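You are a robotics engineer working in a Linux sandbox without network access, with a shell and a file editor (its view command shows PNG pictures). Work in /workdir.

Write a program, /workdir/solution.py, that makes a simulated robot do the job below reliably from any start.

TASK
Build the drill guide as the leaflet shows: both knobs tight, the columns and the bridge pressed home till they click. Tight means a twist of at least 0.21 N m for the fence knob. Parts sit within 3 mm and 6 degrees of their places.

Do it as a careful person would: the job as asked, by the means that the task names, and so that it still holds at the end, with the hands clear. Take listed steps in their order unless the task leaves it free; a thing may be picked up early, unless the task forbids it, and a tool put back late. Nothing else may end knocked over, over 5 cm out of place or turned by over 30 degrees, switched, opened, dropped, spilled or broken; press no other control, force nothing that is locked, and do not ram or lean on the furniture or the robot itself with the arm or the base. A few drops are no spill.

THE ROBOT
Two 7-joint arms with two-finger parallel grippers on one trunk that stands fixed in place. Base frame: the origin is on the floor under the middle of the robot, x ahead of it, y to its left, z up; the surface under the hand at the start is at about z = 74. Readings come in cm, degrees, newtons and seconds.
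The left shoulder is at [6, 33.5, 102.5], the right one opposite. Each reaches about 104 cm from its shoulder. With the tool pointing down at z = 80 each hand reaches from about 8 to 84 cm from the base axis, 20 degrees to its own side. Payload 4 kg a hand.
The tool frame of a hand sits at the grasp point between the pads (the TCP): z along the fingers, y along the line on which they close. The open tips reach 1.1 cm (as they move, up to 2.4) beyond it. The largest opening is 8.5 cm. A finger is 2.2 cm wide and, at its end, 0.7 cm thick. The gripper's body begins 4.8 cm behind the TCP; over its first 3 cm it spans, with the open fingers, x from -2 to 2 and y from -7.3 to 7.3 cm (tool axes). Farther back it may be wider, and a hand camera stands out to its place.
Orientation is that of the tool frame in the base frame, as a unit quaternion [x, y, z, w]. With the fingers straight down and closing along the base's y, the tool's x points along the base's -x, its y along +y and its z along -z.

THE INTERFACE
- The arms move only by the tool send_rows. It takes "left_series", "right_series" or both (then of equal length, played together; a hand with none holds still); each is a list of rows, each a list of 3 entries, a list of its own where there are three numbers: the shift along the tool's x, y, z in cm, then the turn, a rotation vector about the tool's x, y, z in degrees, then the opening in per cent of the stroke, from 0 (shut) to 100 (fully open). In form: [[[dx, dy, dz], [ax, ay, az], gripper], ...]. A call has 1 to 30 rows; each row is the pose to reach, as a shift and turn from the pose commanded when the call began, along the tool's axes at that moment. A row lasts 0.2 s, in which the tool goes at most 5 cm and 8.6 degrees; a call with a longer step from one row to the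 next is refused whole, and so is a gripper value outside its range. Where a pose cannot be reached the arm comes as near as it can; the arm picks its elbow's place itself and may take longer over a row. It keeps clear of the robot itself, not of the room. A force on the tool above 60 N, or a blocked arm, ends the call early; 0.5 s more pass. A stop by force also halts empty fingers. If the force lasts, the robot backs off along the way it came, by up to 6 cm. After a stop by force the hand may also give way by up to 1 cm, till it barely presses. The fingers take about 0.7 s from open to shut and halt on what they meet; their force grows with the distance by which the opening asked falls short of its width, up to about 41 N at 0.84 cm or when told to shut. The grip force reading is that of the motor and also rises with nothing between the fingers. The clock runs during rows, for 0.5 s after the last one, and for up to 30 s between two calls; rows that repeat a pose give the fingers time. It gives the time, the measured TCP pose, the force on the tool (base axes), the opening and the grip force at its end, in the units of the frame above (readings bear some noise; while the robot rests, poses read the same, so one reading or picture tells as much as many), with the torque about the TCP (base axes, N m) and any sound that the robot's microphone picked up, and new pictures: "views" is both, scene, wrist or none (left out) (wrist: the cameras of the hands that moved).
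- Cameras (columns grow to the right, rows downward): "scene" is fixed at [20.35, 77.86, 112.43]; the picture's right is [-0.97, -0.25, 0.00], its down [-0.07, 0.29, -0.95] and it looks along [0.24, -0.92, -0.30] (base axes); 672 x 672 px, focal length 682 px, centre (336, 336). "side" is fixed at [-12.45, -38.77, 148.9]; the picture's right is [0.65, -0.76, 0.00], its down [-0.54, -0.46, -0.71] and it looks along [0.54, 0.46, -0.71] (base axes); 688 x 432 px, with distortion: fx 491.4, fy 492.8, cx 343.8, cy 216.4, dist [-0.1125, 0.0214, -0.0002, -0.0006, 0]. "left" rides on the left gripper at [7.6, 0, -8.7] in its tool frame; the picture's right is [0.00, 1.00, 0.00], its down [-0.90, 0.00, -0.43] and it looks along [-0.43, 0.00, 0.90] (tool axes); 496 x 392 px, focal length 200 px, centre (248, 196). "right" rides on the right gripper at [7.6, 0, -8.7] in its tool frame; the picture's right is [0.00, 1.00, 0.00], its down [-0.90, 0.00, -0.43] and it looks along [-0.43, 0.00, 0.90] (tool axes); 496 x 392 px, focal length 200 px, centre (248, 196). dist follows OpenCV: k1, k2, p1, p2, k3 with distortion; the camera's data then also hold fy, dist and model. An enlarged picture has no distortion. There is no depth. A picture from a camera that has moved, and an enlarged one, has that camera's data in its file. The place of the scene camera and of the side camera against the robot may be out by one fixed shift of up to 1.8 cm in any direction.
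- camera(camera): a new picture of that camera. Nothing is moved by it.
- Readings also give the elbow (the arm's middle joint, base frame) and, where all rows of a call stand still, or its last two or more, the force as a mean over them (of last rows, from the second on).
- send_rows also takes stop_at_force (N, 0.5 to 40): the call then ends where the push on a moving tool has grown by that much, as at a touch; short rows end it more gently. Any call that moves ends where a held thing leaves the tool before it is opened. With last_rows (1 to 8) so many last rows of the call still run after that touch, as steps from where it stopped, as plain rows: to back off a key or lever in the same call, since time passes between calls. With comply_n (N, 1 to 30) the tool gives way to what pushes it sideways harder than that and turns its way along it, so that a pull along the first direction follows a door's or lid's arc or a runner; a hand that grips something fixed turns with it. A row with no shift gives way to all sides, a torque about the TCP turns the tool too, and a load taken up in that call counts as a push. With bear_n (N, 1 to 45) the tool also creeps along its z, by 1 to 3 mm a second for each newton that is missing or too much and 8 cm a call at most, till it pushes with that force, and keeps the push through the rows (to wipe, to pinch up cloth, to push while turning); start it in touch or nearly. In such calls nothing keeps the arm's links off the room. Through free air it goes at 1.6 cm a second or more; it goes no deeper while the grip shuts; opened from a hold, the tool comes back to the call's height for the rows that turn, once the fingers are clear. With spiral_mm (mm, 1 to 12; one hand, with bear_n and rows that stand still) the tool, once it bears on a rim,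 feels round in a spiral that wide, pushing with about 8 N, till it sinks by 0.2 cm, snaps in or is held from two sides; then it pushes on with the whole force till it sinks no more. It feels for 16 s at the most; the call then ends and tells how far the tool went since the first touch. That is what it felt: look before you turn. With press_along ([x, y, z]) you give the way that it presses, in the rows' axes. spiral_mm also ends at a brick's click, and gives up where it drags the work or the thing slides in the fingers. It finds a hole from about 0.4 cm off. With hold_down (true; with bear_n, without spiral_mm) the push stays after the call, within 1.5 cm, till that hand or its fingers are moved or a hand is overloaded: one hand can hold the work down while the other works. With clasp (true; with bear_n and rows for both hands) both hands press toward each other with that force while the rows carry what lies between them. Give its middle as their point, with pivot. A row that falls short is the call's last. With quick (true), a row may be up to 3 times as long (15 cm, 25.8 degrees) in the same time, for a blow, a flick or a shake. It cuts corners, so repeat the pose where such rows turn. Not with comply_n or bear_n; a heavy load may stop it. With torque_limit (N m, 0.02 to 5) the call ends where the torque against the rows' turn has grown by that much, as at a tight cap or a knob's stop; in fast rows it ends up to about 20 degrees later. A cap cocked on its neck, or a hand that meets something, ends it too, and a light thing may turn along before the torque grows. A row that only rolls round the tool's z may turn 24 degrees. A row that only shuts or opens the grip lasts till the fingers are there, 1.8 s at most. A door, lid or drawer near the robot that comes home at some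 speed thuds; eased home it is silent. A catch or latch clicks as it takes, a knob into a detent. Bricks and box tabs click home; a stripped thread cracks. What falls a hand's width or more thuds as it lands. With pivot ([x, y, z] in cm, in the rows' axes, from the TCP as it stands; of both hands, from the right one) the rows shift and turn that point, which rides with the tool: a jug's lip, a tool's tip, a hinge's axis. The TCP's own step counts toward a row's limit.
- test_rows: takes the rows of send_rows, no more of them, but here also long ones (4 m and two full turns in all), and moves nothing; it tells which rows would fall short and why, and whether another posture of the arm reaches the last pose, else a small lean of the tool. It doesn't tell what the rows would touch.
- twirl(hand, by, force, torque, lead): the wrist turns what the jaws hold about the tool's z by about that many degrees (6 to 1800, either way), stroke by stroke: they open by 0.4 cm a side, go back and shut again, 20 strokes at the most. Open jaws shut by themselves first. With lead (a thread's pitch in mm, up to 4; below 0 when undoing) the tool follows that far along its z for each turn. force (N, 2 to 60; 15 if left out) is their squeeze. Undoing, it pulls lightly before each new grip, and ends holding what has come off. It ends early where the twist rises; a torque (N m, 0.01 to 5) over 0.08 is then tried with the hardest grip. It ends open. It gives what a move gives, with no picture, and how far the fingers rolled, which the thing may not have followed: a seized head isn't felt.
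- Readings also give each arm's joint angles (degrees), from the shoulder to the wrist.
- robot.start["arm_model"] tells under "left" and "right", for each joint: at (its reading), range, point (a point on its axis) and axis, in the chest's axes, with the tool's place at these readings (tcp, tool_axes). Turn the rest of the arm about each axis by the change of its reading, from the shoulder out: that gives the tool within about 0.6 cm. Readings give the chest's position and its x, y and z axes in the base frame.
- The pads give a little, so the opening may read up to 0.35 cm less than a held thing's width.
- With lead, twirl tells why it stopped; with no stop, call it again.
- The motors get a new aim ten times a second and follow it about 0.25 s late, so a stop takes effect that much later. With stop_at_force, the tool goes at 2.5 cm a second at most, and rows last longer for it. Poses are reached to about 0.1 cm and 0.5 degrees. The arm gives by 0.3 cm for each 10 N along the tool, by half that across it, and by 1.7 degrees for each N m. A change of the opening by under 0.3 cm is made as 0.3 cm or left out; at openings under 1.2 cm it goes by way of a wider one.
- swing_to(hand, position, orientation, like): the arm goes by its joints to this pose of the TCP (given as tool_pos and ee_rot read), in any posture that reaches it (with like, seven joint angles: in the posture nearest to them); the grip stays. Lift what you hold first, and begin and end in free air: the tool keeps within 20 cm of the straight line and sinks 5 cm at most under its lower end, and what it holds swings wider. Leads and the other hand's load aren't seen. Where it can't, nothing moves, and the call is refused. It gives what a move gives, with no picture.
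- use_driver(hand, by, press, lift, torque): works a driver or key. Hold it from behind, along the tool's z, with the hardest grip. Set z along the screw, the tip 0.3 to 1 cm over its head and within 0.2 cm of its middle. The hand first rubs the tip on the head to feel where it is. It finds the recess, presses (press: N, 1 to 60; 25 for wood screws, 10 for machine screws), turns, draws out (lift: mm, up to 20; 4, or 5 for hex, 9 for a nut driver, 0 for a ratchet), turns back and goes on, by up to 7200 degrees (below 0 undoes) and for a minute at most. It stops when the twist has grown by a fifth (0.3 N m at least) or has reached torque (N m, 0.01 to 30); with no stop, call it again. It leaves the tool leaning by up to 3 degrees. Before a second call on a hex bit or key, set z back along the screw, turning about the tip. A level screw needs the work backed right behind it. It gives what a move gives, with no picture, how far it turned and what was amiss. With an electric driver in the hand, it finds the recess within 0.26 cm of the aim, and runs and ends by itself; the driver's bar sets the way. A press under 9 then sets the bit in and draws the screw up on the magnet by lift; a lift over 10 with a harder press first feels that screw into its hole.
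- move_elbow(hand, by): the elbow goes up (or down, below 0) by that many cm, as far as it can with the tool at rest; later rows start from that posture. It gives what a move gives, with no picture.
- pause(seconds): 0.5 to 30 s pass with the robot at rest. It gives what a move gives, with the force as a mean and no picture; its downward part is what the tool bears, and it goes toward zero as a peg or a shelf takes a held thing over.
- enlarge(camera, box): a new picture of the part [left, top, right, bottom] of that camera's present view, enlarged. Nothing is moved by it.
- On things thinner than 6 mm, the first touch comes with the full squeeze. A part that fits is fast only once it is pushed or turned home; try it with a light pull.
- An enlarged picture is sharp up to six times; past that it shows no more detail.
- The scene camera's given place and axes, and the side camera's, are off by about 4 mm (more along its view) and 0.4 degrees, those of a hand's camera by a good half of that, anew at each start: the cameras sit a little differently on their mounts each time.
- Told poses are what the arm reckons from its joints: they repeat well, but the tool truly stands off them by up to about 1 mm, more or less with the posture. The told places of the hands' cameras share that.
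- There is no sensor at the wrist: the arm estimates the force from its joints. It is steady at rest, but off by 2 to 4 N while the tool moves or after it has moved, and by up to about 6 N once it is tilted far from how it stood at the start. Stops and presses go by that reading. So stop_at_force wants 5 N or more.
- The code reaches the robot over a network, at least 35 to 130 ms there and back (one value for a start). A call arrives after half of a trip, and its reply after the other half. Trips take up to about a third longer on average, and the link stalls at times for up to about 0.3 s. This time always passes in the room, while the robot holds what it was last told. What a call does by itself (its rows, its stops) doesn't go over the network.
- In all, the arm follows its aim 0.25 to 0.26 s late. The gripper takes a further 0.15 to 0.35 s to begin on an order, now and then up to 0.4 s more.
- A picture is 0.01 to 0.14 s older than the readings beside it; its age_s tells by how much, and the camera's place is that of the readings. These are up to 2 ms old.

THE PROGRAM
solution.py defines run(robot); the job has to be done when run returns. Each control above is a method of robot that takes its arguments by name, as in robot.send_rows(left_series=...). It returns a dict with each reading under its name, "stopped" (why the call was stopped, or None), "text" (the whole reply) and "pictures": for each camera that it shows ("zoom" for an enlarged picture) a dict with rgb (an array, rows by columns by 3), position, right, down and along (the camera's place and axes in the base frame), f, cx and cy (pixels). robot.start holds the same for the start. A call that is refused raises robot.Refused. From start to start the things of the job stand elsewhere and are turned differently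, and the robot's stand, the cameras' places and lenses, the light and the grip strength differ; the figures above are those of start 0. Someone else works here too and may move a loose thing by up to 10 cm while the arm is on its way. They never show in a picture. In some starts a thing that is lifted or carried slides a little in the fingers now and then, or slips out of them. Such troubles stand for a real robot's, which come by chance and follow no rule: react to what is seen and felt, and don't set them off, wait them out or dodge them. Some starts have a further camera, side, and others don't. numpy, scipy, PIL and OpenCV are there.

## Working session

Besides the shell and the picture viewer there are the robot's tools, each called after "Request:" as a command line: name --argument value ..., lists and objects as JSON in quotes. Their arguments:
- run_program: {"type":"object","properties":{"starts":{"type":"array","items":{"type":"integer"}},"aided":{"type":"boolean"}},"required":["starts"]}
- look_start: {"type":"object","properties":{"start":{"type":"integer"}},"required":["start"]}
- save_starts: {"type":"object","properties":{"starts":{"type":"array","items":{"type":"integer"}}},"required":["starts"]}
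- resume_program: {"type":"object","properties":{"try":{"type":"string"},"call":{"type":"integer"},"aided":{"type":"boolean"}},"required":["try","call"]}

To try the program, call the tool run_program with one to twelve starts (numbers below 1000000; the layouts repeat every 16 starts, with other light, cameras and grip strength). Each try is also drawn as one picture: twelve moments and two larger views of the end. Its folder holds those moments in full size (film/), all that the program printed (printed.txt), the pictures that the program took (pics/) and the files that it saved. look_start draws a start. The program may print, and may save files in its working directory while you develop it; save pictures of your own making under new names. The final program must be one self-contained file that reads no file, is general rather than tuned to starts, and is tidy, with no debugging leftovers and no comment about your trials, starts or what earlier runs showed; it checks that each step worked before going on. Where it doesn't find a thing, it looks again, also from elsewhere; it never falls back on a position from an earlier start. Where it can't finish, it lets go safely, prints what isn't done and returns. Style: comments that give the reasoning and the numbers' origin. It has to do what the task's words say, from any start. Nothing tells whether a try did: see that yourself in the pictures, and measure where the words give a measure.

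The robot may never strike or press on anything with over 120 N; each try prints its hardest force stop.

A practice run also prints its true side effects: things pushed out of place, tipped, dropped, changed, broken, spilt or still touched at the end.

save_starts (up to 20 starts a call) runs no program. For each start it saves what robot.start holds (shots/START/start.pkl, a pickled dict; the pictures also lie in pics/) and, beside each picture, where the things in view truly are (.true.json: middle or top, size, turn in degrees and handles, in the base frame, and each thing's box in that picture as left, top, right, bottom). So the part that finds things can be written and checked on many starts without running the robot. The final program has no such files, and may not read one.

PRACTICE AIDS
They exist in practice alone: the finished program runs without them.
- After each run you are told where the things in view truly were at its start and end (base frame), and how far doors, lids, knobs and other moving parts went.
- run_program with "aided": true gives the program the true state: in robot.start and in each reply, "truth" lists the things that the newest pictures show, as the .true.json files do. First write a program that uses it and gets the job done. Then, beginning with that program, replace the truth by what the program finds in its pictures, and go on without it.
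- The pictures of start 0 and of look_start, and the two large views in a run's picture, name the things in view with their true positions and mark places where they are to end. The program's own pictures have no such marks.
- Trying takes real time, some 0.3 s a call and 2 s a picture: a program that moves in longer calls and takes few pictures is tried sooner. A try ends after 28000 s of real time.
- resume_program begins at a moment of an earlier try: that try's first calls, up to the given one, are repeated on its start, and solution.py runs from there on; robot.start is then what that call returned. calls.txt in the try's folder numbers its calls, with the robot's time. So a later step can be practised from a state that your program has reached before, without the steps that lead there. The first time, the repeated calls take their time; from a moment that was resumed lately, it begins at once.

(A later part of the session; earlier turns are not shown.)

```bash
cd /workdir/dev; cat d_find.py
```

```text
# ---------------------------------------------------------------------------
# Maps of the bench, and finding things on it
# ---------------------------------------------------------------------------

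class Grid:
    """Square cells over a piece of the bench; maps on it are indexed [y, x]."""

    def __init__(self, low, high, step):
        self.low, self.step = np.array(low[:2], float), step
        self.size = tuple(int(n) + 1 for n in (np.array(high[:2]) - self.low) / step)

    def points(self):
        x, y = np.meshgrid(*(self.low[k] + self.step * np.arange(self.size[k]) for k in (0, 1)))
        return np.stack([x, y, 0 * x], -1)

    def cells(self, points):
        """Indices into a flattened map."""
        x, y = (np.clip((points[..., k] - self.low[k]) / self.step + 0.5, 0, self.size[k] - 1).astype(np.int32)
                for k in (0, 1))
        return y * self.size[0] + x

    def heights(self, bodies, floor):
        """The floor raised to the top of the bodies; each prism counts as flat-topped and solid below."""
        out = np.broadcast_to(floor, self.size[::-1]).astype(np.float32)
        for shape, T in bodies:
            for corners in shape.corners():
                points = apply(T, corners)
                outline = cv2.convexHull(np.rint(16 * (points[:, :2] - self.low) / self.step).astype(np.int32))
                mask = cv2.fillConvexPoly(np.zeros(out.shape, np.uint8), outline, 1, shift=4) > 0
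                out[mask] = np.maximum(out[mask], points[:, 2].max())
        return out


def disc_kernel(radius):
    return cv2.getStructuringElement(cv2.MORPH_ELLIPSE, (2 * int(round(radius)) + 1,) * 2)


def ramp(value, zero, one):
    return np.clip((value - zero) / (one - zero), 0, 1)


def colour_map(view, colour):
    key = colour, tuple(view.lens.gains)
    if key not in view.colours:
        view.colours[key] = classify(view, colour).astype(np.float32)
    return view.colours[key]


def classify(view, colour):
    """How much each pixel looks like a colour, 0 to 1.

    The bounds lie between what the parts read and what their backgrounds (board, grey table, wood) read.
    """
    light, red, blue = view.hues()
    if colour == "bright":
        return ramp(light, -0.5, 1.0)
    if colour == "ridge":  # a line lighter than both its sides
        return ramp(light - cv2.morphologyEx(light, cv2.MORPH_OPEN, disc_kernel(view.f / 40)), 0.05, 0.3)
    if colour == "teal":
        return ramp(red, -0.24, -0.36) * ramp(blue, 0.43, 0.33)
    if colour == "blue":
        return ramp(blue, 0.33, 0.43)
    if colour == "red":
        return ramp(red + 0.6 * np.minimum(blue, 0), 0.17, 0.35)
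    if colour == "brass":
        return ramp(-blue - 1.2 * np.maximum(red, 0), 0.15, 0.45)
    if colour == "board":
        return ramp(np.hypot(red, blue), 0.17, 0.1) * ramp(abs(light + 0.2), 0.8, 0.5)
    # Grey lies at red -0.135, blue 0.2.
    grey = ramp(0.2 * blue - 0.135 * red, 0.015, 0.04) * ramp(red, -0.36, -0.26) * ramp(blue, 0.46, 0.36)
    if colour == "black":  # the camera's lamp turns black tops grey
        return np.maximum(ramp(light, -0.8, -1.2), grey * ramp(light, 0.28, 0.0))
    if colour == "white":
        return grey * ramp(light, 0.1, 0.45)
    rough = cv2.GaussianBlur(abs(light - cv2.GaussianBlur(light, (0, 0), 2)), (0, 0), 3)
    if colour == "coil":
        return cv2.GaussianBlur(grey, (0, 0), 2) * ramp(rough, 0.03, 0.1)
    return ramp(rough, 0.005, 0.04)  # steel mirrors its surroundings and shows only as streaks


def overlay(views, colour, grid, levels, known=()):
    """How much the views agree that each cell on each level has the colour. Known bodies are left out."""
    total = np.zeros((len(levels),) + grid.size[::-1] + (2,), np.float32)
    cells = (grid.points()[..., :2] - grid.low) / grid.step
    for view in views:
        free = np.float32(1) - cv2.dilate(view.covered(view.screens + list(known)), disc_kernel(2))
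        blur = 0.3 * grid.step * view.f / max(view.eye[2] - levels[0], 5)
        layers = cv2.GaussianBlur(np.dstack([colour_map(view, colour) * free, free]), (0, 0), max(blur, 0.5))
        K = np.array([[view.f, 0, view.middle[0]], [0, view.f, view.middle[1]], [0, 0, 1]]) @ inv(view.frame)[:3]
        for i, z in enumerate(levels):
            H = K @ [[grid.step, 0, grid.low[0]], [0, grid.step, grid.low[1]], [0, 0, z], [0, 0, 1]]
            ahead = cells @ H[2, :2] + H[2, 2] > 1
            seen = cv2.warpPerspective(layers, H, grid.size, flags=cv2.INTER_LINEAR | cv2.WARP_INVERSE_MAP)
            total[i] += seen * ahead[..., None]
    return total[..., 0] / (total[..., 1] + 0.2)


def patches(mask, grid, least):
    """The points (x, y) of each connected patch of a map that covers `least` square cm, largest first."""
    labels, _ = ndimage.label(mask)
    sizes = np.bincount(labels[mask], minlength=1) * grid.step ** 2
    return [grid.points()[labels == k][:, :2].astype(np.float32) for k in np.argsort(-sizes) if sizes[k] > least]


def rectangle(points, z):
    """The pose and half sizes of the least rectangle round points, turned by under 45 degrees."""
    centre, size, turn = cv2.minAreaRect(points)
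    quarters = round(turn / 90)
    return pose([*centre, z], rot_z(turn - 90 * quarters)), np.roll(size, quarters) / 2


def best_match(image, grid, points, signs, spots, yaws):
    """The level pose, of those at the spots, in which the points cover most of a map; and how much."""
    merits = np.array([image.ravel()[grid.cells(spots[:, None] + points @ rot_z(yaw).T)] @ signs for yaw in yaws])
    turn, spot = np.unravel_index(merits.argmax(), merits.shape)
    return pose(spots[spot], rot_z(yaws[turn])), merits.max() / len(points)


def attitudes(kind):
    """The turns in which a part may lie, so close together that its ends are at most 0.5 cm from one of them."""
    step = min(30.0, np.degrees(1.0 / kind.radius))
    rests = list(kind.rests)
    if kind.round and kind.radius < 2.5:  # short round parts also lean on the board's edge
        rests += [rot([0, tilt, 0]) for tilt in ((40, 65) if kind.reversible else (35, 65, 115, 145))]
    turns = []
    for R in rests:
        span = 360 * (np.hypot(R[0, 2], R[1, 2]) if kind.round else 1)
        turns += [rot_z(yaw) @ R for yaw in np.linspace(0, 360, int(span / step) + 1, endpoint=False)]
    return turns


def spread(points, count):
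    return points[np.random.default_rng(0).permutation(len(points))[:count]]


def likeness(kind, T, views, others):
    """How well the part's colour fills its outline and ends there, 0 to 1."""
    points, normals, painted = kind.shape.skin()
    painted = painted & (normals @ T[2, :3] > kind.least_upward)
    points, normals = apply(T, points[painted]), normals[painted] @ T[:3, :3].T
    fill, spill = [], [0.0]
    for view in views:
        facing = spread(points[(unit(view.eye - points) * normals).sum(1) > 0.3], 80)
        facing = facing[view.shows(facing, others)]
        if len(facing) > 5:
            colour, outline = colour_map(view, kind.colour), view.covered([(kind.shape, T)])
            apart = cv2.distanceTransform(1 - outline, cv2.DIST_L2, 3) / view.scale(facing[0])
            beside = (apart > 0.15) & (apart < 0.6) & (view.covered(view.in_front(points, others)) == 0)
            fill += list(sample(colour, view.project(facing)[None])[0])
            spill += list(spread(colour[beside], len(facing)))
    return np.mean(fill) * (1 - np.mean(spill)) ** 2 if fill else 0.0


def refit(kind, T, views, others, shift=0.5, rise=0.3, turn=14.0):
    """Fits a part from a guess, and scores it from 0 to 1 by both edges and colour."""
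    turn = min(turn, np.degrees(1.2 * shift / kind.radius))
    slack = (shift, shift, rise, turn, turn, turn)
    T, _ = settle(kind.shape, T, views, slack, others)
    return scored(kind, T, views, others, slack)


def scored(kind, T, views, others, slack):
    T, borne = fit_pose(kind.shape, T, views, slack, others)
    return Part(kind, T, borne * np.sqrt(likeness(kind, T, views, others) if kind is not COLUMN else 0.6))


class Part:
    def __init__(self, kind, T, score=1.0):
        self.kind, self.T, self.score = kind, T, score

    @property
    def body(self):
        return self.kind.shape, self.T

    @property
    def middle(self):
        return apply(self.T, self.kind.middle)

    def overlaps(self, other):
        mine = spread(apply(self.T, self.kind.shape.skin()[0]), 200)
        return (other.kind.shape.distance(apply(inv(other.T), mine), False) < 0.05).mean() > 0.15


class Bench:
    """Where everything is: the base with what is built on it, the loose parts, and what stands round them."""

    def __init__(self, table):
        self.grid = Grid((12, -70), (95, 70), 0.15)
        self.table = table
        self.floor = np.full(self.grid.size[::-1], table + BOARD_THICK, np.float32)  # table and board
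        self.clutter = np.zeros_like(self.floor)  # heights of the things that are no part of the job
        self.base = self.board = None
        self.fixed, self.loose = [], []
        self.built = []  # (kind, pose in the base's frame)

    def bodies(self, without=()):
        guide = [] if self.base is None else [(BASE, np.eye(4))] + self.built
        return (self.fixed + [(kind.shape, self.base @ seat) for kind, seat in guide]
                + [part.body for part in self.loose if part not in without])

    def heights(self, without=()):
        return self.grid.heights(self.bodies(without), np.maximum(self.floor, self.clutter))

    def guesses(self, kind, views, grid, others):
        """Poses in which the part, lying on the bench, would fill a patch of its colour. Best first."""
        floor, rise = self.floor.min(), 0.6
        levels = floor + rise * np.arange(int((kind.height + 5) / rise))
        alike = [k.shape for k in [BASE] + sum(FAMILIES, []) if k.colour == kind.colour]
        volume = overlay(views, kind.colour, grid, levels, [body for body in others if body[0] in alike])

        def coloured(points):
            level = np.clip((points[..., 2] - floor) / rise + 0.5, 0, len(volume) - 1).astype(np.int32)
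            return volume.ravel()[level * volume[0].size + grid.cells(points)].mean(-1)

        skin, normals, painted = kind.shape.skin()
        hint = cv2.dilate(volume.max(0), disc_kernel(min(kind.radius / 2, 2) / grid.step))
        every = 1 if kind.radius < 3 else 2
        spots = grid.points()[::every, ::every][hint[::every, ::every] > 0.4]
        tall = self.grid.heights([body for body in others if body[0] is TUB], self.clutter)
        spots = spots[tall.ravel()[self.grid.cells(spots)] < floor + 3]
        if not len(spots):
            return []
        grounds, turns = (self.floor, self.grid.heights(others, self.floor)), np.array(attitudes(kind))
        merits, heights = np.zeros((2, len(turns), 2, len(spots)), np.float32)
        for R, merit, height in zip(turns, merits, heights):
            points, facing = (skin - kind.middle) @ R.T, normals @ R[2]
            inner = spread(points[painted & (facing > kind.least_upward)], 24)
            under = spread(points[facing < -0.3], 30)
            # Just outside the outline the colour should be gone; this tells a part from a wide patch.
            outer = points + 0.8 * unit((normals @ R.T) * [1, 1, 0])
            clear = kind.shape.distance(outer @ R + kind.middle, False) > 0.6
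            outer = spread(outer[painted & (abs(facing) < 0.8) & clear], 24)
            # It lies on the bare floor (or in its holder), or else on top of something low.
            cells = self.grid.cells(spots[:, None] + under)
            height[:] = [(ground.ravel()[cells] - under[:, 2]).max(1) for ground in grounds]
            height[:] = np.maximum(height, floor - points[:, 2].min())
            for k, used in enumerate([slice(None), abs(height[1] - height[0] - 1.4) < 1.1]):
                at = (spots + np.outer(height[k], UP))[used, None]
                merit[k, used] = coloured(at + inner) - coloured(at + outer) - 0.1 * k
        # At each of the best places: for every way of lying the best turn, and the best that faces the other way.
        poses, best = [], merits.max((0, 1))
        tilts, heading = np.round(tilt_of(turns) / 5), turns[:, :2, 2 if kind.round else 0]
        for _ in range(1 + 3 * kind.count):
            if best.max() < max(0.1, 0.35 * merits.max()):
                break
            here = np.flatnonzero(norm(spots - spots[best.argmax()]) < 1 + 0.6 * min(kind.radius, 2.5))
            place, least = merits[..., here], 0.5 * best.max()
            for tilt in np.unique(tilts):
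                left = tilts == tilt
                while left.any() and place[left].max() > least:
                    turn, k, spot = np.unravel_index((place * left[:, None, None]).argmax(), place.shape)
                    at = spots[here[spot]] + heights[turn, k, here[spot]] * UP
                    poses.append(pose(at - turns[turn] @ kind.middle, turns[turn]))
                    left &= heading @ heading[turn] < -0.01
            best[norm(spots - spots[best.argmax()]) < min(kind.radius, 2.5) + 0.6] = 0
        return poses

    def search(self, kind, views, grid, without=(), more=()):
        """The places on the grid where the views might show such a part, best first."""
        others = self.bodies(without)
        starts = list(more) + (self.guesses(kind, views, grid, others) if kind is not COLUMN or not more else [])
        places = []
        for part in sorted((refit(kind, T, views, others) for T in starts), key=lambda p: -p.score):
            if not any(part.overlaps(other) for other in places):
                places.append(part)
        places[:1 + kind.count] = [self.polished(part, views, others) for part in places[:1 + kind.count]]
        return sorted(places, key=lambda p: -p.score)

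    def polished(self, part, views, others):
        """The best of a fit, the same laid flat on the floor, and their twins that have nearly the same outline."""
        kind, best = part.kind, part
        for twin in kind.twins:
            tries = [refit(kind, part.T @ twin, views, others, 0.25, 0.25, 8.0)]
            tries.append(scored(kind, part.T @ twin, views, others, (0.2, 0.2, 0.2, 3, 3, 3)))
            T = part.T @ twin
            if min(tilt_of(T), 180 - tilt_of(T)) < 30:
                T = nudged(T, np.append([0, 0, 0], rotvec(rot_between(T[:3, 2], np.sign(T[2, 2]) * UP))), part.middle)
                points = apply(T, kind.shape.skin()[0])
                gap = (points[:, 2] - self.floor.ravel()[self.grid.cells(points)]).min()
                tries.append(scored(kind, shifted(T, -gap * UP), views, others, (0.3, 0.3, 0.05, 0.5, 0.5, 3)))
                tries[-1].score *= 1.15  # most things lie flat
            best = max([best] + tries, key=lambda p: p.score)
        return best

    def find_board(self, views):
        grid = Grid(self.base[:2, 3] - [35, 45], self.base[:2, 3] + [35, 45], 0.3)
        brown = (overlay(views, "board", grid, [self.base[2, 3]])[0] > 0.45).astype(np.uint8)
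        brown = cv2.morphologyEx(brown, cv2.MORPH_OPEN, disc_kernel(4))  # drops the table's wooden edge
        for points in patches(brown > 0, grid, 700)[:1]:
            T = rectangle(points, self.base[2, 3])[0] @ pose([-BOARD.solids[0].centre[0], 0, 0])
            slack = (1.5, 1.5, 0.01, 0.01, 0.01, 2.0)
            whole = Shape(BOARD.solids + FIXTURES.solids, step=0.4)
            self.board, borne = fit_pose(whole, settle(whole, T, views, slack)[0], views, slack)
            self.table = self.board[2, 3] - BOARD_THICK
            self.floor = self.grid.heights([(BOARD, self.board)], self.table)
            self.fixed = [(FIXTURES, self.board)]
            return borne
        return 0.0

    def find_clutter(self, views):
        """The leaflet behind the board, and the laundry and its tub at the sides."""
        grid = Grid(self.board[:2, 3] - [25, 62], self.board[:2, 3] + [50, 62], 0.25)
        # The leaflet's foot is a straight step from grey to white on the table; from there it leans back.
        strip = np.array([(x, y, 0) for x in (-2, -1, -0.3, 0.5, 1.2, 2) for y in range(-15, 16)])
        spots = apply(self.board, [(x, 0, 0) for x in np.arange(16.5, 40, 0.25)])
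        foot, _ = best_match(overlay(views, "bright", grid, [self.table])[0], grid, strip, np.sign(strip[:, 0]),
                                spots, np.arange(-20, 21, 1.0))
        behind = apply(inv(foot), self.grid.points())[..., 0]
        self.clutter = np.where(behind > 0, self.table + np.minimum(LEAFLET_SLOPE * behind + 0.3, LEAFLET_HEIGHT), 0)
        # Shirts lie piled with things on top, or heaped in a tub whose rim is a sharp outline at its height.
        rims = overlay(views, "ridge", grid, [self.table + TUB.solids[0].z1])[0]
        wall, outward = TUB.solids[0].outline(1.0)
        rim, signs = np.vstack([wall - k * outward for k in (0.35, -0.7, 1.4)]), np.repeat([2, -1, -1], len(wall))
        heaps = []
        for points in patches(overlay(views, "blue", grid, [self.table + 3.5])[0] > 0.6, grid, 60):
            T, half = rectangle(points, self.table)
            spots = Grid(T[:2, 3] - 6, T[:2, 3] + 6, 0.3).points().reshape(-1, 3) + self.table * UP
            tub, _ = best_match(rims, grid, rim, signs, spots, np.arange(-9, 10, 1.5))
            slack = (0.6, 0.6, 0.01, 0.01, 0.01, 1.5)
            tub, borne = fit_pose(TUB, settle(TUB, tub, views, slack)[0], views, slack)
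            if borne > 0.3:
                self.fixed.append((TUB, tub))
                heaps.append((TUB_HEAP, tub))
            else:
                heaps.append((Shape([Prism(0, 0, *(half - inset), 0, top) for inset, top in PILE_STEPS]), T))
        self.clutter = self.grid.heights(heaps, self.clutter)

    def find_parts(self, kinds, views):
        """Adds the parts of these kinds that are missing from the list; look-alikes are sought together."""
        grid = Grid(self.board[:2, 3] - [22.5, 36], self.board[:2, 3] + [33, 40], 0.3)
        found = []
        for kind in kinds:
            racked = [self.board @ pose(at) for at in COLUMN_RACK if kind is COLUMN]
            found += self.search(kind, views, grid, more=racked) if self.missing(kind) else []
        self.debug = found
        for part in sorted(found, key=lambda p: -p.score):
            if self.missing(part.kind) and part.score > 0.1 and not any(part.overlaps(p) for p in self.loose):
                self.loose.append(part)

    def missing(self, kind):
        return kind.count - sum(p.kind is kind for p in self.loose) - sum(k is kind for k, _ in self.built)
```

```bash
cd /workdir/dev; cat e_arm.py
```

```text
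# ---------------------------------------------------------------------------
# The arms
# ---------------------------------------------------------------------------

DOWN = np.diag([-1.0, 1.0, -1.0])  # the tool pointing down and closing along y
# The hand camera in the tool's frame, as the robot's description gives it (columns: right, down, along).
CAMERA = pose([7.6, 0, -8.7], np.array([[0, 1, 0], [-0.902, 0, -0.4314], [-0.4314, 0, 0.902]]).T)
FOCAL, PICTURE = 200.0, np.array([496, 392])
STROKE = 8.5
UPPER_ARM, FOREARM, WRIST = 42.1, 31.45, 30.95  # from the joints' points in robot.start["arm_model"]


def tip_of(width):
    """How far the finger tips reach past the TCP: 2.4 nearly shut and 1.1 open, as they swing on links."""
    return 2.4 - 5.7 * (1 - np.sqrt(1 - ((width / 2 - 0.6) / 5.7) ** 2))


def finger_boxes(width, gap):
    """Pads, their backs and the knuckles in the tool's frame, swept from a width to `gap` more on each side."""
    tip, inner, outer = tip_of(width), width / 2, width / 2 + gap
    return [b for s in (-1, 1) for b in (box(-1.1, 1.1, s * inner, s * (outer + 0.75), tip - 3.75, tip),
                                         box(-1.1, 1.1, s * inner, s * (outer + 1.35), tip - 3.9, tip - 0.65),
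                                         box(-1.95, 1.95, s * (inner + 0.1), s * (outer + 3.1), -6, tip - 3.8))]


# Behind the fingers, as the pictures show them: links and palm, plug, camera, a second module, the wrist.
HAND_BODY = [box(-1.95, 1.95, -7.3, 7.3, -10.3, -5.8), box(-1.95, 1.95, -3.8, 3.8, -6, -4.8),
             box(-5.6, -1.9, -1.3, 1.3, -12, -8.3), box(1.9, 9.7, -1.3, 1.3, -11.6, -8.3),
             box(3, 7, -4.6, 4.6, -16.2, -13.7), disc(9.0, -36, -10.3)]


def lattice(prisms, step):
    """Points on the prisms' surfaces, with their corners."""
    points = []
    for s in prisms:
        half = s.core + s.radius
        spans = [(s.centre[k] - half[k], s.centre[k] + half[k]) for k in (0, 1)] + [(s.z0, s.z1)]
        axes = [np.linspace(a, b, int(np.ceil((b - a) / (step * (2 if s.radius else 1)))) + 1) for a, b in spans]
        p = np.array(list(itertools.product(*axes)))
        p = p[((p == p.min(0)) | (p == p.max(0))).any(1)]
        if s.radius:
            p[:, :2] *= np.minimum(1, s.radius / np.maximum(norm(p[:, :2]), 0.1))[:, None]
        points.append(p)
    return np.vstack(points)


BODY_POINTS = lattice(HAND_BODY, 1.3)


@functools.lru_cache(None)
def finger_points(width, gap):
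    boxes = finger_boxes(width, gap)
    return np.vstack([lattice([b], 1.0 if k % 3 == 2 else 0.6) for k, b in enumerate(boxes)])


@functools.lru_cache(None)
def gripper(width):
    """What of the gripper stands in its camera's view."""
    return Shape(finger_boxes(width, 0) + HAND_BODY[:2])


class Trouble(Exception):
    """A step did not go as planned; the text says what was seen or felt."""


def aimed(lean, spin):
    """The tool's rotation when it is spun about its axis and then leant (a level rotation vector)."""
    return rot(lean) @ rot_z(spin) @ DOWN


def lean_and_spin(R):
    leant = rot_between(-UP, R[:, 2])
    return rotvec(leant), yaw_of(leant.T @ R @ DOWN)


def leg(a, b, winding=0, step=3.5, turn=8.0):
    """Poses after a up to b, a row apart, with `winding` extra turns about the tool's axis."""
    (lean_a, spin_a), (lean_b, spin_b) = lean_and_spin(a[:3, :3]), lean_and_spin(b[:3, :3])
    spin = wrap(spin_b - spin_a) + 360 * winding
    shift = b[:3, 3] - a[:3, 3]
    count = int(max(norm(shift) / step, np.hypot(spin, norm(lean_b - lean_a)) / turn)) + 1
    while True:
        part = np.arange(count + 1)[:, None] / count
        turns = aimed(lean_a + part * (lean_b - lean_a), spin_a + part[:, 0] * spin)
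        if norm(rotvec(np.swapaxes(turns[:-1], 1, 2) @ turns[1:])).max() <= turn:
            return list(pose(a[:3, 3] + part * shift, turns)[1:])
        count += 1


class Rig:
    """The robot and its latest readings."""

    def __init__(self, robot):
        self.robot, self.reading = robot, dict(robot.start)
        self.clicks = 0

    def call(self, name, **arguments):
        try:
            reply = getattr(self.robot, name)(**arguments)
        except self.robot.Refused as reason:
            raise Trouble(f"the robot refused a move ({reason})") from reason
        self.reading.update(reply)
        self.clicks += sum(line.count("snap") + line.count("click")
                           for line in reply["text"].splitlines() if line.startswith("heard"))
        return reply


class Hand:
    """One arm with its gripper and camera."""

    def __init__(self, rig, name):
        self.rig, self.name, self.side = rig, name, 1 if name == "left" else -1
        model = rig.reading["arm_model"][name]
        self.shoulder = np.add(rig.reading["chest position"], np.array(model["point"][1]) @ rig.reading["chest axes"])
        self.aim = self.pose()  # the pose last commanded, from which the next rows count
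        self.opening = STROKE
        self.lens = Lens()
        self.held = None  # a Part, with its pose in the tool's frame

    def read(self, what):
        return np.array(self.rig.reading[f"{self.name}_{what}"], float)

    def pose(self):
        return pose(self.read("tool_pos"), Rotation.from_quat(self.read("ee_rot")).as_matrix())

    def width(self):
        return float(self.read("gripper_width"))

    # -- what the arm can reach

    def elbow_circle(self, tools):
        """The wrist, and the centre and two radii (up, outward) of the circle on which the elbow lies."""
        wrist = tools[..., :3, 3] - WRIST * tools[..., :3, 2]
        reach, way = norm(wrist - self.shoulder)[..., None], unit(wrist - self.shoulder)
        along = (UPPER_ARM ** 2 - FOREARM ** 2 + reach ** 2) / (2 * reach)
        radius = np.sqrt(np.maximum(UPPER_ARM ** 2 - along ** 2, 1e-3))
        return (wrist, self.shoulder + along * way,
                radius * unit(UP - way * way[..., 2:]), radius * unit(np.cross(UP, way)) * self.side)

    def swivel(self):
        """How far the elbow now stands outward from its highest place."""
        _, centre, up, out = self.elbow_circle(self.pose())
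        arm = self.read("elbow") - centre
        return np.degrees(np.arctan2(arm @ out, arm @ up))

    def joints(self, tools, swivel):
        """Joints 4 to 7 (elbow and wrist), the ones that come to their ends over a table."""
        wrist, centre, up, out = self.elbow_circle(tools)
        elbow = centre + up * np.cos(np.radians(swivel)) + out * np.sin(np.radians(swivel))
        upper, fore, z = unit(elbow - self.shoulder), unit(wrist - elbow), tools[..., :3, 2]
        hinge, knuckle = unit(np.cross(upper, fore)), unit(np.cross(fore, z))
        return (angle_about(upper, fore, hinge), angle_about(hinge, knuckle, fore) * self.side,
                angle_about(fore, z, knuckle), angle_about(knuckle, -tools[..., :3, 1], z) * self.side)

    def leeway(self, tools):
        """Degrees to spare at the tightest joint. The arm picks its own elbow, so two places are tried."""
        spare = np.inf
        for swivel in (5, 30):
            j4, j5, j6, j7 = self.joints(tools, swivel)
            # The ends are 145, 175, 117 and 175; a stretched elbow or wrist is singular.
            spare = np.minimum.reduce([spare + 0 * j4, 140 - j4, j4 - 18, 160 - abs(j5), 113 - j6, j6 - 20, 160 - abs(j7)])
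        return spare

    def turning_leg(self, a, b):
        """A leg from a to b that winds the way which keeps the last joint off its ends."""
        def roll(path):
            j7 = self.joints(np.array([self.pose(), a] + path), self.swivel())[3]
            j7[0] = self.read("joint angles")[6]
            return np.abs(np.unwrap(j7, period=360)[2:][-3:]).max()
        return min((leg(a, b, winding) for winding in (0, -1, 1)), key=roll)

    # -- moving

    def play(self, poses, openings=None, **options):
        """Sends poses as rows. Tells whether they all ran."""
        openings = [self.opening] * len(poses) if openings is None else openings
        for first in range(0, len(poses), 30):
            steps = inv(self.aim) @ np.array(poses[first:first + 30])
            rows = [[T[:3, 3].tolist(), rotvec(T[:3, :3]).tolist(), float(np.clip(100 * w / STROKE, 0, 100))]
                    for T, w in zip(steps, openings[first:])]
            reply = self.rig.call("send_rows", **{f"{self.name}_series": rows}, **options)
            self.aim, self.opening = poses[first + len(rows) - 1], openings[first + len(rows) - 1]
            cut = bool(reply["stopped"]) or "out of reach" in reply["text"]
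            if cut or "bear_n" in options:
                self.aim = self.pose()
            if cut:
                return False
        return True

    def fly(self, poses, openings=None):
        """Plays poses through free air and makes sure that the tool got there."""
        if not self.play(poses + poses[-1:], openings and openings + openings[-1:]):
            raise Trouble(f"the {self.name} hand stopped on its way ({self.rig.reading['stopped'] or 'out of reach'})")
        # After a press the robot's own aim differs from ours; in free air the tool's pose shows it.
        if not near(self.pose(), self.aim, 0.25, 1.2):
            self.aim = self.pose()
            self.play(leg(self.aim, poses[-1]) + poses[-1:])

    def go(self, goal):
        self.fly(leg(self.aim, goal))

    def feel(self, goal, force=6.0):
        """Goes slowly toward the goal. Tells whether it got there without a touch."""
        return self.play(leg(self.aim, goal, step=0.3, turn=2.0), stop_at_force=force)

    def jaws(self, opening):
        self.play([self.aim], [opening])

    # -- looking

    def view(self, picture):
        return View(picture, self.lens, [(gripper(round(self.width(), 1)), self.pose())])

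    def snap(self, box):
        return self.view(self.rig.call("enlarge", camera=self.name, box=[int(v) for v in box])["pictures"]["zoom"])

    def look(self, points):
        """A picture enlarged on the given points."""
        q = apply(inv(self.pose() @ CAMERA @ self.lens.mount), points)
        pixels = np.clip(PICTURE / 2 + FOCAL * q[:, :2] / np.maximum(q[:, 2:], 1), 0, PICTURE)
        low, high = pixels.min(0), pixels.max(0)
        size = PICTURE * np.clip(((high - low) / PICTURE).max(), 1 / 6, 1)  # no more detail past six times
        corner = np.clip((low + high - size) / 2, 0, PICTURE - size)
        return self.snap(np.append(corner, corner + size))


def viewpoint(eye, target, spin):
    """The tool's pose that has the camera at `eye` and the target in the part clear of the fingers."""
    R = aimed(rotvec(rot_between(-UP, unit(target - eye))), spin)
    return pose(eye - R @ CAMERA[:3, 3], R)


def around(points, margin):
    """The points, spread by a margin every way."""
    return (np.reshape(points, (-1, 1, 3)) + margin * np.vstack([np.eye(3), -np.eye(3)])).reshape(-1, 3)
```

```bash
cd /workdir/dev; cat f_plan.py; cat t16.py; cat dv.py; cat p_survey.py
```

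```text
# ---------------------------------------------------------------------------
# Planning: how to take a part, where to look from, which way to go
# ---------------------------------------------------------------------------

class Space:
    """The bench as height maps, widened sideways by several margins."""

    def __init__(self, bench, without=()):
        self.grid, self.bench, self.heights = bench.grid, bench, bench.heights(without)
        self.maps = {}

    def lift(self, tools, points, margin):
        """How far each tool pose must rise for the points that ride on it to clear the bench."""
        if margin not in self.maps:
            self.maps[margin] = cv2.dilate(self.heights, disc_kernel(margin / self.grid.step)).ravel()
        lifts = [np.zeros(0)]
        for first in range(0, len(tools), 500):
            at = apply(tools[first:first + 500], points)
            lifts.append((self.maps[margin][self.grid.cells(at)] - at[..., 2]).max(-1))
        return np.concatenate(lifts)

    def shortfall(self, tools, width, gap):
        """How far each pose lies too low for the gripper. The pictures place things to about 1 mm."""
        return np.maximum(self.lift(tools, finger_points(width, gap), 0.15) + 0.12,
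                          self.lift(tools, BODY_POINTS, 0.6) + 0.5)

    def crowding(self, tools, width, gap):
        """A cost for poses that clear their neighbours only narrowly."""
        return (0.6 * (self.lift(tools, finger_points(width, gap), 0.6) > -0.1)
                + 0.6 * (self.lift(tools, BODY_POINTS, 2.0) > -1))

    def headroom(self, tools, hand):
        """The rise after which a hand and its load may travel: low, since a load may slip, but well clear."""
        points = np.vstack([finger_points(0.0, STROKE / 2), BODY_POINTS])
        if hand.held:
            points = np.vstack([points, apply(hand.held.T, lattice(hand.held.kind.shape.solids, 1.0))])
        lowest = apply(tools, points)[..., 2].min(-1)
        # The springs, 6 tall, are the tallest of the small things that might stand where they weren't seen.
        return np.maximum(self.lift(tools, points, 2.0) + 1.5, self.bench.floor.max() + 7.0 - lowest)


def route(space, hand, goal):
    """Poses to the goal: up as far as needed, across, and down. Also gives the number of those that rise."""
    level = np.array([hand.aim] + hand.turning_leg(hand.aim, goal))
    z = level[:, 2, 3] + np.maximum(space.headroom(level, hand), 0)
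    z = ndimage.maximum_filter1d(z, 3)
    level[:, 2, 3] = np.minimum(np.maximum.accumulate(z), np.maximum.accumulate(z[::-1])[::-1])
    poses = leg(hand.aim, level[0]) if level[0, 2, 3] > hand.aim[2, 3] + 0.05 else []
    rising = len(poses)
    for a, b in zip(level, list(level[1:]) + [goal]):
        poses += leg(a, b, step=4.5, turn=8.3) if not near(a, b, 0.01, 0.1) else []
    return poses or [goal], rising


def lookouts(space, hand, target, radius, count, others):
    """Poses from which the hand's camera sees a place from different sides, in a handy order."""
    nearest = max(17.0, 2.2 * radius)
    # The fingers hide what lies more than 33 degrees inward from the tool's axis.
    inward = max(33 - np.degrees(np.arcsin(radius / nearest)), 8)
    tools, ways = [], []
    for azimuth, lean in itertools.product(range(0, 360, 20), (4, 18)):
        way = rot_z(azimuth) @ rot([0, inward + lean, 0]) @ UP
        R = rot_z(azimuth) @ rot([0, lean, 0]) @ rot_z(180) @ DOWN
        farther = pose(target + np.outer(nearest + np.arange(0, 18, 2), way) - R @ CAMERA[:3, 3], R)
        tools += list(farther[space.headroom(farther, hand) <= 0][:1])
        ways += [way] * (len(tools) - len(ways))
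    tools, ways = np.reshape(tools, (-1, 4, 4)), np.array(ways)
    eyes, chosen = (tools @ CAMERA)[:, :3, 3], []
    marks = around(target + 0.3 * UP, 0.3 * radius)[[0, 1, 2, 3, 4]]
    hidden = [np.any([shape.hides(apply(inv(T), marks), apply(inv(T), eye), 0.2, 0.5) for shape, T in others], 0).mean()
              if others else 0 for eye in eyes]
    cost = np.where(hand.leeway(tools) > 3, 0.04 * norm(eyes - target) + 3 * np.array(hidden) + ways[:, 2], np.inf)
    roll, now = hand.joints(tools, 15)[3], hand.read("joint angles")[6]
    for _ in range(count if np.isfinite(cost).any() else 0):
        best = (cost + abs(roll - now) / 250).argmin()
        chosen.append(tools[best])
        cost, now = cost + 3 * ramp(norm(ways - ways[best]), 1.0, 0.2), roll[best]
    return chosen


class Grasps:
    """All the ways to hold a kind of part: the tool's pose in the part's frame, the width, and a cost."""

    def __init__(self, kind):
        self.kind, rows = kind, []
        for rank, (centre, width, band, azimuths) in enumerate(kind.grips):
            tip = tip_of(width)
            for slant, depth, side in itertools.product(range(-165, 181, 15), (0.05, 0.3, 0.55, 0.9, 1.4, 2.0),
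                                                        (0, -0.45, 0.45, -0.8, 0.8)):
                # The line along which a pad meets the part, and the length of it that lies well on the pad.
                R, held = rot([0, slant, 0]) @ DOWN, np.array([side, 0, tip - depth])
                x, _, z = (held + np.outer(np.linspace(-0.5, 0.5, 21) * band, R[2])).T
                contact = band * np.mean((abs(x) < 1.0) & (z < tip - 0.1) & (z > tip - 3.6))
                cost = 1.5 * (1 - min(contact, 2.5) / min(band, 2.5)) + 0.6 * abs(side) + 0.5 * rank
                turns = rot_z(np.array(azimuths) - 90.0) @ R if contact > 0.48 else []
                rows += [(pose(centre - turn @ held, turn), width, cost) for turn in turns]
        self.tools, self.widths, self.costs = (np.array(column) for column in zip(*rows))
        self.checked = {}

    def fits(self, index):
        """Whether the gripper clears the part itself, also as it comes and goes."""
        if index not in self.checked:
            points = np.vstack([finger_points(self.widths[index] + 0.3, 0.75), BODY_POINTS])
            points = apply(self.tools[index], np.vstack([points - back * UP for back in (0, 1, 2.5)]))
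            points = points[norm(points - self.kind.shape.centre) < self.kind.shape.reach + 0.2]
            self.checked[index] = not len(points) or self.kind.shape.distance(points, False).min() > 0.08
        return self.checked[index]


grasps_of = functools.lru_cache(None)(Grasps)


class Plan:
    """A hand takes a part by a grasp, its pads opened `gap` on each side, and brings it to a goal."""

    def __init__(self, cost, hand, grasp, width, gap):
        self.cost, self.hand, self.grasp, self.width, self.gap = cost, hand, grasp, width, gap
        self.goal, self.drop = None, 0.0  # drop: how far above the goal the gripper has to let go


def awkwardness(hand, tools):
    """A cost for leaning and for joints near their ends, at a pose and above it; endless out of reach."""
    lean = 180 - tilt_of(tools)
    spare = np.minimum(hand.leeway(tools), hand.leeway(shifted(tools, 14 * UP)))
    across = ramp(-hand.side * tools[..., 1, 3], 10, 30)
    return np.where((spare > 0) & (lean < 63), (lean / 38) ** 2 + ramp(spare, 20, 0) + 2 * across, np.inf)


def ways_to_take(space, kind, T, hands):
    """The grasps by which a hand can take the part where it lies, best first."""
    grasps, plans = grasps_of(kind), []
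    tools = T @ grasps.tools
    left = (tilt_of(tools) > 117) & (abs(tools[:, 2, 1]) < 0.45)  # pointing down; the pads near level
    for gap, extra in ((0.8, 0.0), (0.35, 0.7)):
        for width in np.unique(grasps.widths):
            index = np.flatnonzero(left & (grasps.widths == width))
            for back in (0, 3):
                index = index[space.shortfall(tools[index] @ pose(-back * UP), width, gap) <= 0]
            left[index] = False
            costs = grasps.costs[index] + space.crowding(tools[index], width, gap) + extra
            for hand, bias in hands:
                plans += [(cost, i, hand, gap) for cost, i in zip(costs + bias + awkwardness(hand, tools[index]), index)]
    # A few grasps of every slant are kept, since the goal may need one that is not the handiest here.
    kept, counts = [], {}
    for cost, i, hand, gap in sorted(plans, key=lambda p: p[0]):
        slant = hand, tuple(np.round(grasps.tools[i, 2, :3], 2)) if kind.round else i // 4
        if np.isfinite(cost) and counts.get(slant, 0) < 4 and grasps.fits(i):
            counts[slant] = counts.get(slant, 0) + 1
            kept.append(Plan(cost, hand, grasps.tools[i], grasps.widths[i], gap))
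    return kept


RELEASE_GAP = 0.4


def ways_to_bring(space, plans, goals, may_drop=0.0):
    """Each plan with the best of the goals that its grasp allows, best first."""
    done = []
    for plan in plans:
        tools = goals @ plan.grasp
        cost = awkwardness(plan.hand, tools)
        index = np.flatnonzero(np.isfinite(cost))
        drop = np.maximum.reduce([space.shortfall(tools[index] @ pose(-back * UP), plan.width, RELEASE_GAP)
                                  for back in (0, 3)] + [0 * index])
        index, drop = index[drop <= may_drop], drop[drop <= may_drop]
        if len(index):
            crowding = space.crowding(shifted(tools[index], np.outer(drop, UP)), plan.width, RELEASE_GAP)
            cost = cost[index] + crowding + 0.3 * drop
            best = cost.argmin()
            done.append(Plan(plan.cost + cost[best], plan.hand, plan.grasp, plan.width, plan.gap))
            done[-1].goal, done[-1].drop = goals[index[best]], drop[best]
    return sorted(done, key=lambda p: p.cost)


def variants(kind, T):
    """The poses that are as good as T: a round part may be spun, a reversible one turned over."""
    poses = T @ pose(R=rot_z(np.arange(0, 360, 15.0))) if kind.round else T[None]
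    return np.vstack([poses, poses @ pose(kind.height * UP, rot([180, 0, 0]))]) if kind.reversible else poses


def free_spots(space, radius, count):
    """The most open places on the board."""
    board = space.bench.floor.max()
    free = (abs(space.heights - board) < 0.05).astype(np.uint8)
    room, points, spots = cv2.distanceTransform(free, cv2.DIST_L2, 5) * space.grid.step, space.grid.points(), []
    while len(spots) < count and room.max() > radius:
        spots.append(points.reshape(-1, 3)[room.argmax()])
        room[norm(points - spots[-1]) < 5] = 0
    return np.reshape(spots, (-1, 3)) + board * UP


def plan_for(bench, part, goal, may_drop, hands):
    """The best plan to bring a part to its goal, and whether it gets there.

    One grasp can turn a part by some 100 degrees at the most, and a cramped place may allow only a poor
    one. Then the plan is to lay it down in the open, in the way that makes the next grasp easy.
    """
    kind, space = part.kind, Space(bench, [part])
    takes = ways_to_take(space, kind, part.T, hands)
    goals = variants(kind, goal)
    direct = ways_to_bring(space, takes, goals, may_drop)[:1]
    if direct and direct[0].cost < 5:
        return direct[0], True
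    choices = [(plan.cost, plan, True) for plan in direct]
    skin = kind.shape.skin()[0]
    for rest in sorted(kind.rests[:1 if kind is CARRIAGE else 9], key=lambda R: -R[2, 2]):
        if tilt_of(rest) > tilt_of(part.T) + 20 or any(cost < 7 for cost, _, _ in choices[len(direct):]):
            break
        lying = pose(-rest @ kind.middle * [1, 1, 0] - (skin @ rest[2]).min() * UP, rest)
        stays = []
        for spot, yaw in itertools.product(free_spots(space, 3.0, 4), (0, 90, 180, 270)):
            turns = rot_z(yaw + np.arange(-30, 60, 30.0))
            poses = np.vstack([variants(kind, T)[::1 if rest[2, 2] < 0.9 else 4] for T in pose(spot, turns) @ lying])
            poses = poses[space.lift(poses, skin[::4], 0.6) < 0.05]
            stays += ways_to_bring(space, takes[:40], poses, 0.15)[:1]
        for plan in sorted(stays, key=lambda p: p.cost)[:5]:
            then = ways_to_bring(space, ways_to_take(space, kind, plan.goal, hands)[:60], goals, may_drop)
            choices.append((plan.cost + 1 + (then[0].cost if then else 20 + tilt_of(rest) / 10), plan, False))
    if not choices:
        raise Trouble(f"the {kind.name} lies where the fingers can't get at it")
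    return min(choices, key=lambda c: c[0])[1:]
from dv import *
KN={k.name:k for k in NAMES.values()}
STEPS=[(FENCE,(-4.8,0,.2),.0),(BUSH,(1.5,0,.1),.3),(KNOB,(-4.3,3.5,3.),.0),(KNOB,(-4.3,-3.5,3.),0),(COLUMN,(1.5,5.5,1.4),0),(COLUMN,(1.5,-5.5,1.4),0),(SEAT,(1.5,5.5,3.8),11),(SEAT,(1.5,-5.5,3.8),11),(SPRING,(1.5,5.5,4.8),7),(SPRING,(1.5,-5.5,4.8),7),(CARRIAGE,(1.5,0,5.6),0),(RING,(1.5,-5.5,13.8),2.5),(STOP,(-1.3,2.5,9.3),.5),(BRIDGE,(1.5,0,16.8),0)]
class R_:
    def __init__(s,d): s.reading=d
for n in map(int,sys.argv[1:]):
    d,V,b=bench_of(n); B=d['B']
    b.loose=[Part(KN[k],T,s) for k,T,s in pickle.load(open(f'cache/parts{n}.pkl','rb'))]
    H=[Hand(R_(d['start']),h) for h in('left','right')]
    print('START',n)
    for kind,at,md in STEPS:
        part=[p for p in b.loose if p.kind is kind][0]
        for k in range(3):
            t0=time.time()
            try: p,ok=plan_for(b,part,b.base@pose(at),md,[(h,0) for h in H])
            except Trouble as e: print('  ',e); break
            a,c=part.T@p.grasp,p.goal@p.grasp
            if n==int(sys.argv[1]) or p.cost>2.5 or not ok: print('  %-12s'%kind.name,part.middle-B,'tilt %3.0f'%tilt_of(part.T),p.hand.name[0],ok,'cost %.1f gap %.2f drop %.1f'%(p.cost,p.gap,p.drop),'lean %.0f %.0f'%(180-tilt_of(a),180-tilt_of(c)),'held',apply(inv(p.grasp),kind.grips[0][0]),'' if ok else ('->',p.goal[:3,3]-B,round(tilt_of(p.goal))),'%.1fs'%(time.time()-t0),flush=True)
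            if ok: break
            part.T=p.goal
        b.loose.remove(part); b.built.append((kind,pose(at)))
import pickle,sys,json,glob,time,os
for _f in ('a_geom','b_parts','c_fit','d_find','e_arm','f_plan','g_job'):
    if os.path.exists(f'/workdir/dev/{_f}.py'): exec(compile(open(f'/workdir/dev/{_f}.py').read(),f'/workdir/dev/{_f}.py','exec'))
from meas import load,save,plane
np.set_printoptions(precision=2,suppress=True,linewidth=170)
def draw(view,items,scale=1,gamma=.75):
    im=cv2.resize((255*(view.rgb/255.)**gamma).astype(np.uint8),None,fx=scale,fy=scale,interpolation=cv2.INTER_CUBIC)
    for shape,T,*col in items:
        p=Edges(shape,T,view).points
        for q in (view.project(apply(T,p))+.5)*scale-.5: cv2.circle(im,(int(q[0]*8),int(q[1]*8)),6,col[0] if col else (255,0,255),-1,cv2.LINE_AA,3)
    return im
def crop(view,items,centre,size,out=300):
    s=out/(size*view.scale(centre)); c=view.project(centre)
    M=np.array([[s,0,out/2-s*c[0]],[0,s,out/2-s*c[1]]])
    im=cv2.warpAffine((255*(view.rgb/255.)**.75).astype(np.uint8),M,(out,out),flags=cv2.INTER_CUBIC)
    for shape,T,*col in items:
        p=Edges(shape,T,view).points
        for q in view.project(apply(T,p))*s+M[:,2]: cv2.circle(im,(int(q[0]*8),int(q[1]*8)),6,col[0] if col else (255,0,255),-1,cv2.LINE_AA,3)
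    return im
def pic_of(v): return dict(position=v.eye,right=v.frame[:3,0],down=v.frame[:3,1],along=v.frame[:3,2],f=v.f,cx=v.middle[0]+.5,cy=v.middle[1]+.5,rgb=v.rgb)
SURV={int(f.split('start')[1].split('/')[0]):f for f in glob.glob('/workdir/runs/01[345]_start*/log.pkl')}
NAMES={'drill bush':BUSH,'edge fence':FENCE,'spring seat':SEAT,'return spring':SPRING,'guide carriage':CARRIAGE,'depth stop':STOP,'stop ring':RING,'fence knob':KNOB,'guide column':COLUMN,'top bridge':BRIDGE}
def survey(n,cal=True):
    d=pickle.load(open(SURV[n],'rb')); lens={h:Lens() for h in('left','right')}
    V={}
    for l in d['log']: V.setdefault(l['tag'],[]).append(View(l['pic'],lens[l['hand']]))
    B=min((np.array(t['centre']) for t in d['truth'] if t['name']=='guide column'),key=lambda c:c[1])-[9,18.5,0]; B[2]=75.2
    T=pose(B); f=f'/workdir/dev/cache/cal{n}.pkl'
    if cal:
        if not os.path.exists(f):
            T,s=calibrate(V['base']+V['close'],pose(B+[.3,-.3,0],rot_z(1.)),.003); pickle.dump((T,s,{h:lens[h].mount for h in lens}),open(f,'wb'))
        T,s,M=pickle.load(open(f,'rb'))
        for h in M: lens[h].mount=M[h]
        d['support']=s
    g=np.array([(x,y,0) for x in np.arange(-19,13,1.) for y in np.arange(-28,29,1.)])+B
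    for l in lens.values():
        l.gains=(BOARD_RGB/np.median(np.vstack([sample(v.rgb,v.project(g)[v.inside(v.project(g))][None])[0] for v in V['survey'] if v.lens is l]),0)).astype(np.float32)
    d['B']=B; d['lens']=lens
    return d,V,T
def truth_err(kind,T,truth):
    best=None
    for t in truth:
        if NAMES.get(t['name']) is kind:
            pts=kind.shape.skin()[0]; c=apply(T,(pts.min(0)+pts.max(0))/2)
            e=c-np.array(t['centre'])
            if best is None or norm(e)<norm(best[0]): best=(e,t)
    if best is None: return False,'no truth'
    e,t=best; a,b=tilt_of(T),t['tilt']
    if kind.reversible: a,b=min(a,180-a),min(b,180-b)
    ok=norm(e)<.6 and abs(a-b)<15 and (kind.round or abs(wrap(yaw_of(T)-t['yaw']-90))<10 or b>40)
    return ok,('OK ' if ok else '-- ')+'%s tilt %3.0f/%3d'%(e,a,b)+('' if kind.round else ' yaw %4.0f/%4.0f'%(yaw_of(T),wrap(t['yaw']+90)))
def bench_of(n):
    d,V,T=survey(n); views=V['survey']+V['start']
    b=Bench(74.); b.base=T; b.find_board(views); b.find_clutter(views)
    return d,V,b
import pickle,time
def near(a,b,cm,deg): return norm(a[:3,3]-b[:3,3])<cm and norm(rotvec(a[:3,:3].T@b[:3,:3]))<deg
def fingers(w): return None
def View(picture,mount,screens,hand): 
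    r=hand.rig; r.log.append(dict(pic=picture,hand=hand.name,tool=hand.pose(),w=hand.width(),tag=r.tag)); return None
class Rig:
    def __init__(s,robot): s.robot=robot; s.reading=dict(robot.start); s.log=[]; s.truth={}; s.note(robot.start); s.tag=''
    def note(s,r):
        for t in r.get('truth') or []: s.truth[(t['name'],tuple(np.round(t.get('centre',[0]))))]=t
    def call(s,name,**k):
        r=getattr(s.robot,name)(**k); s.note(r); s.reading.update(r)
        extra=[l for l in r['text'].split('\n') if not l.startswith(('left_','right_','clock','chest'))]
        if name=='send_rows':
            h='left' if 'left_series' in k else 'right'
            'out of reach' in r['text'] and print('%.1f'%r['clock'],h,[int(a) for a in r[h+'_joint angles']],r[h+'_tool_pos'],*extra)
        return r
def run(robot):
    t0=time.time()
    rig=Rig(robot); H={n:Hand(rig,n) for n in('left','right')}
    B=min((np.array(t['centre']) for t in rig.truth.values() if t['name']=='guide column'),key=lambda c:c[1])-[9,18.5,0]; B[2]=75.2
    for n in H: rig.tag='start'; H[n].view(robot.start['pictures'][n])
    def go(h,T):
        0 and print('   leeway',h.leeway(T),'swivel',h.swivel(),np.round(h.joints(T,h.swivel())))
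        try: h.fly(h.turning_leg(h.aim,T))
        except Trouble as e: print(e)
    def park(h): go(h,pose([36,h.side*42,104],aimed([0,0,0],h.side*110)))
    a,b=sorted(H.values(),key=lambda h:abs(h.pose()[1,3]-B[1]))
    park(b)
    for h in(a,b):
        s=h.side
        for eye,aim,spin in [((-15,14*s,33),(-2,17*s,0),90),((12,10*s,31),(8,14*s,0),180),((-3,30*s,33),(0,16*s,0),265)]:
            T=viewpoint(B+eye,B+aim,spin*s)
            eye=B+eye
            while h.leeway(T)<0 and eye[0]>15: eye=eye-[2,0,0]; T=viewpoint(eye,B+aim,spin*s)
            go(h,T); rig.tag='survey'
            h.snap([0,0,256,232]); h.snap([240,0,496,232])
            rig.tag='base'; h.look(B+np.array([[x,y,z] for x in(-7,7) for y in(-9.5,9.5) for z in (0,3)]))
        for eye,spin in [((3,3*s,21),220),((-7,-3*s,20),50)]:
            go(h,viewpoint(B+eye,B+[0,0,1],spin*s)); rig.tag='close'
            h.look(B+np.array([[x,y,z] for x in(-7,7) for y in(-9.5,9.5) for z in (0,3)]))
        if h is a:
            h.fly(leg(h.aim,shifted(h.aim,[0,0,10]))); park(h)
    pickle.dump(dict(log=rig.log,truth=list(rig.truth.values()),start={k:v for k,v in robot.start.items()}),open('log.pkl','wb'))
    print('T',t0,time.time()); open('done.txt','w').write(str(time.time()))
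```

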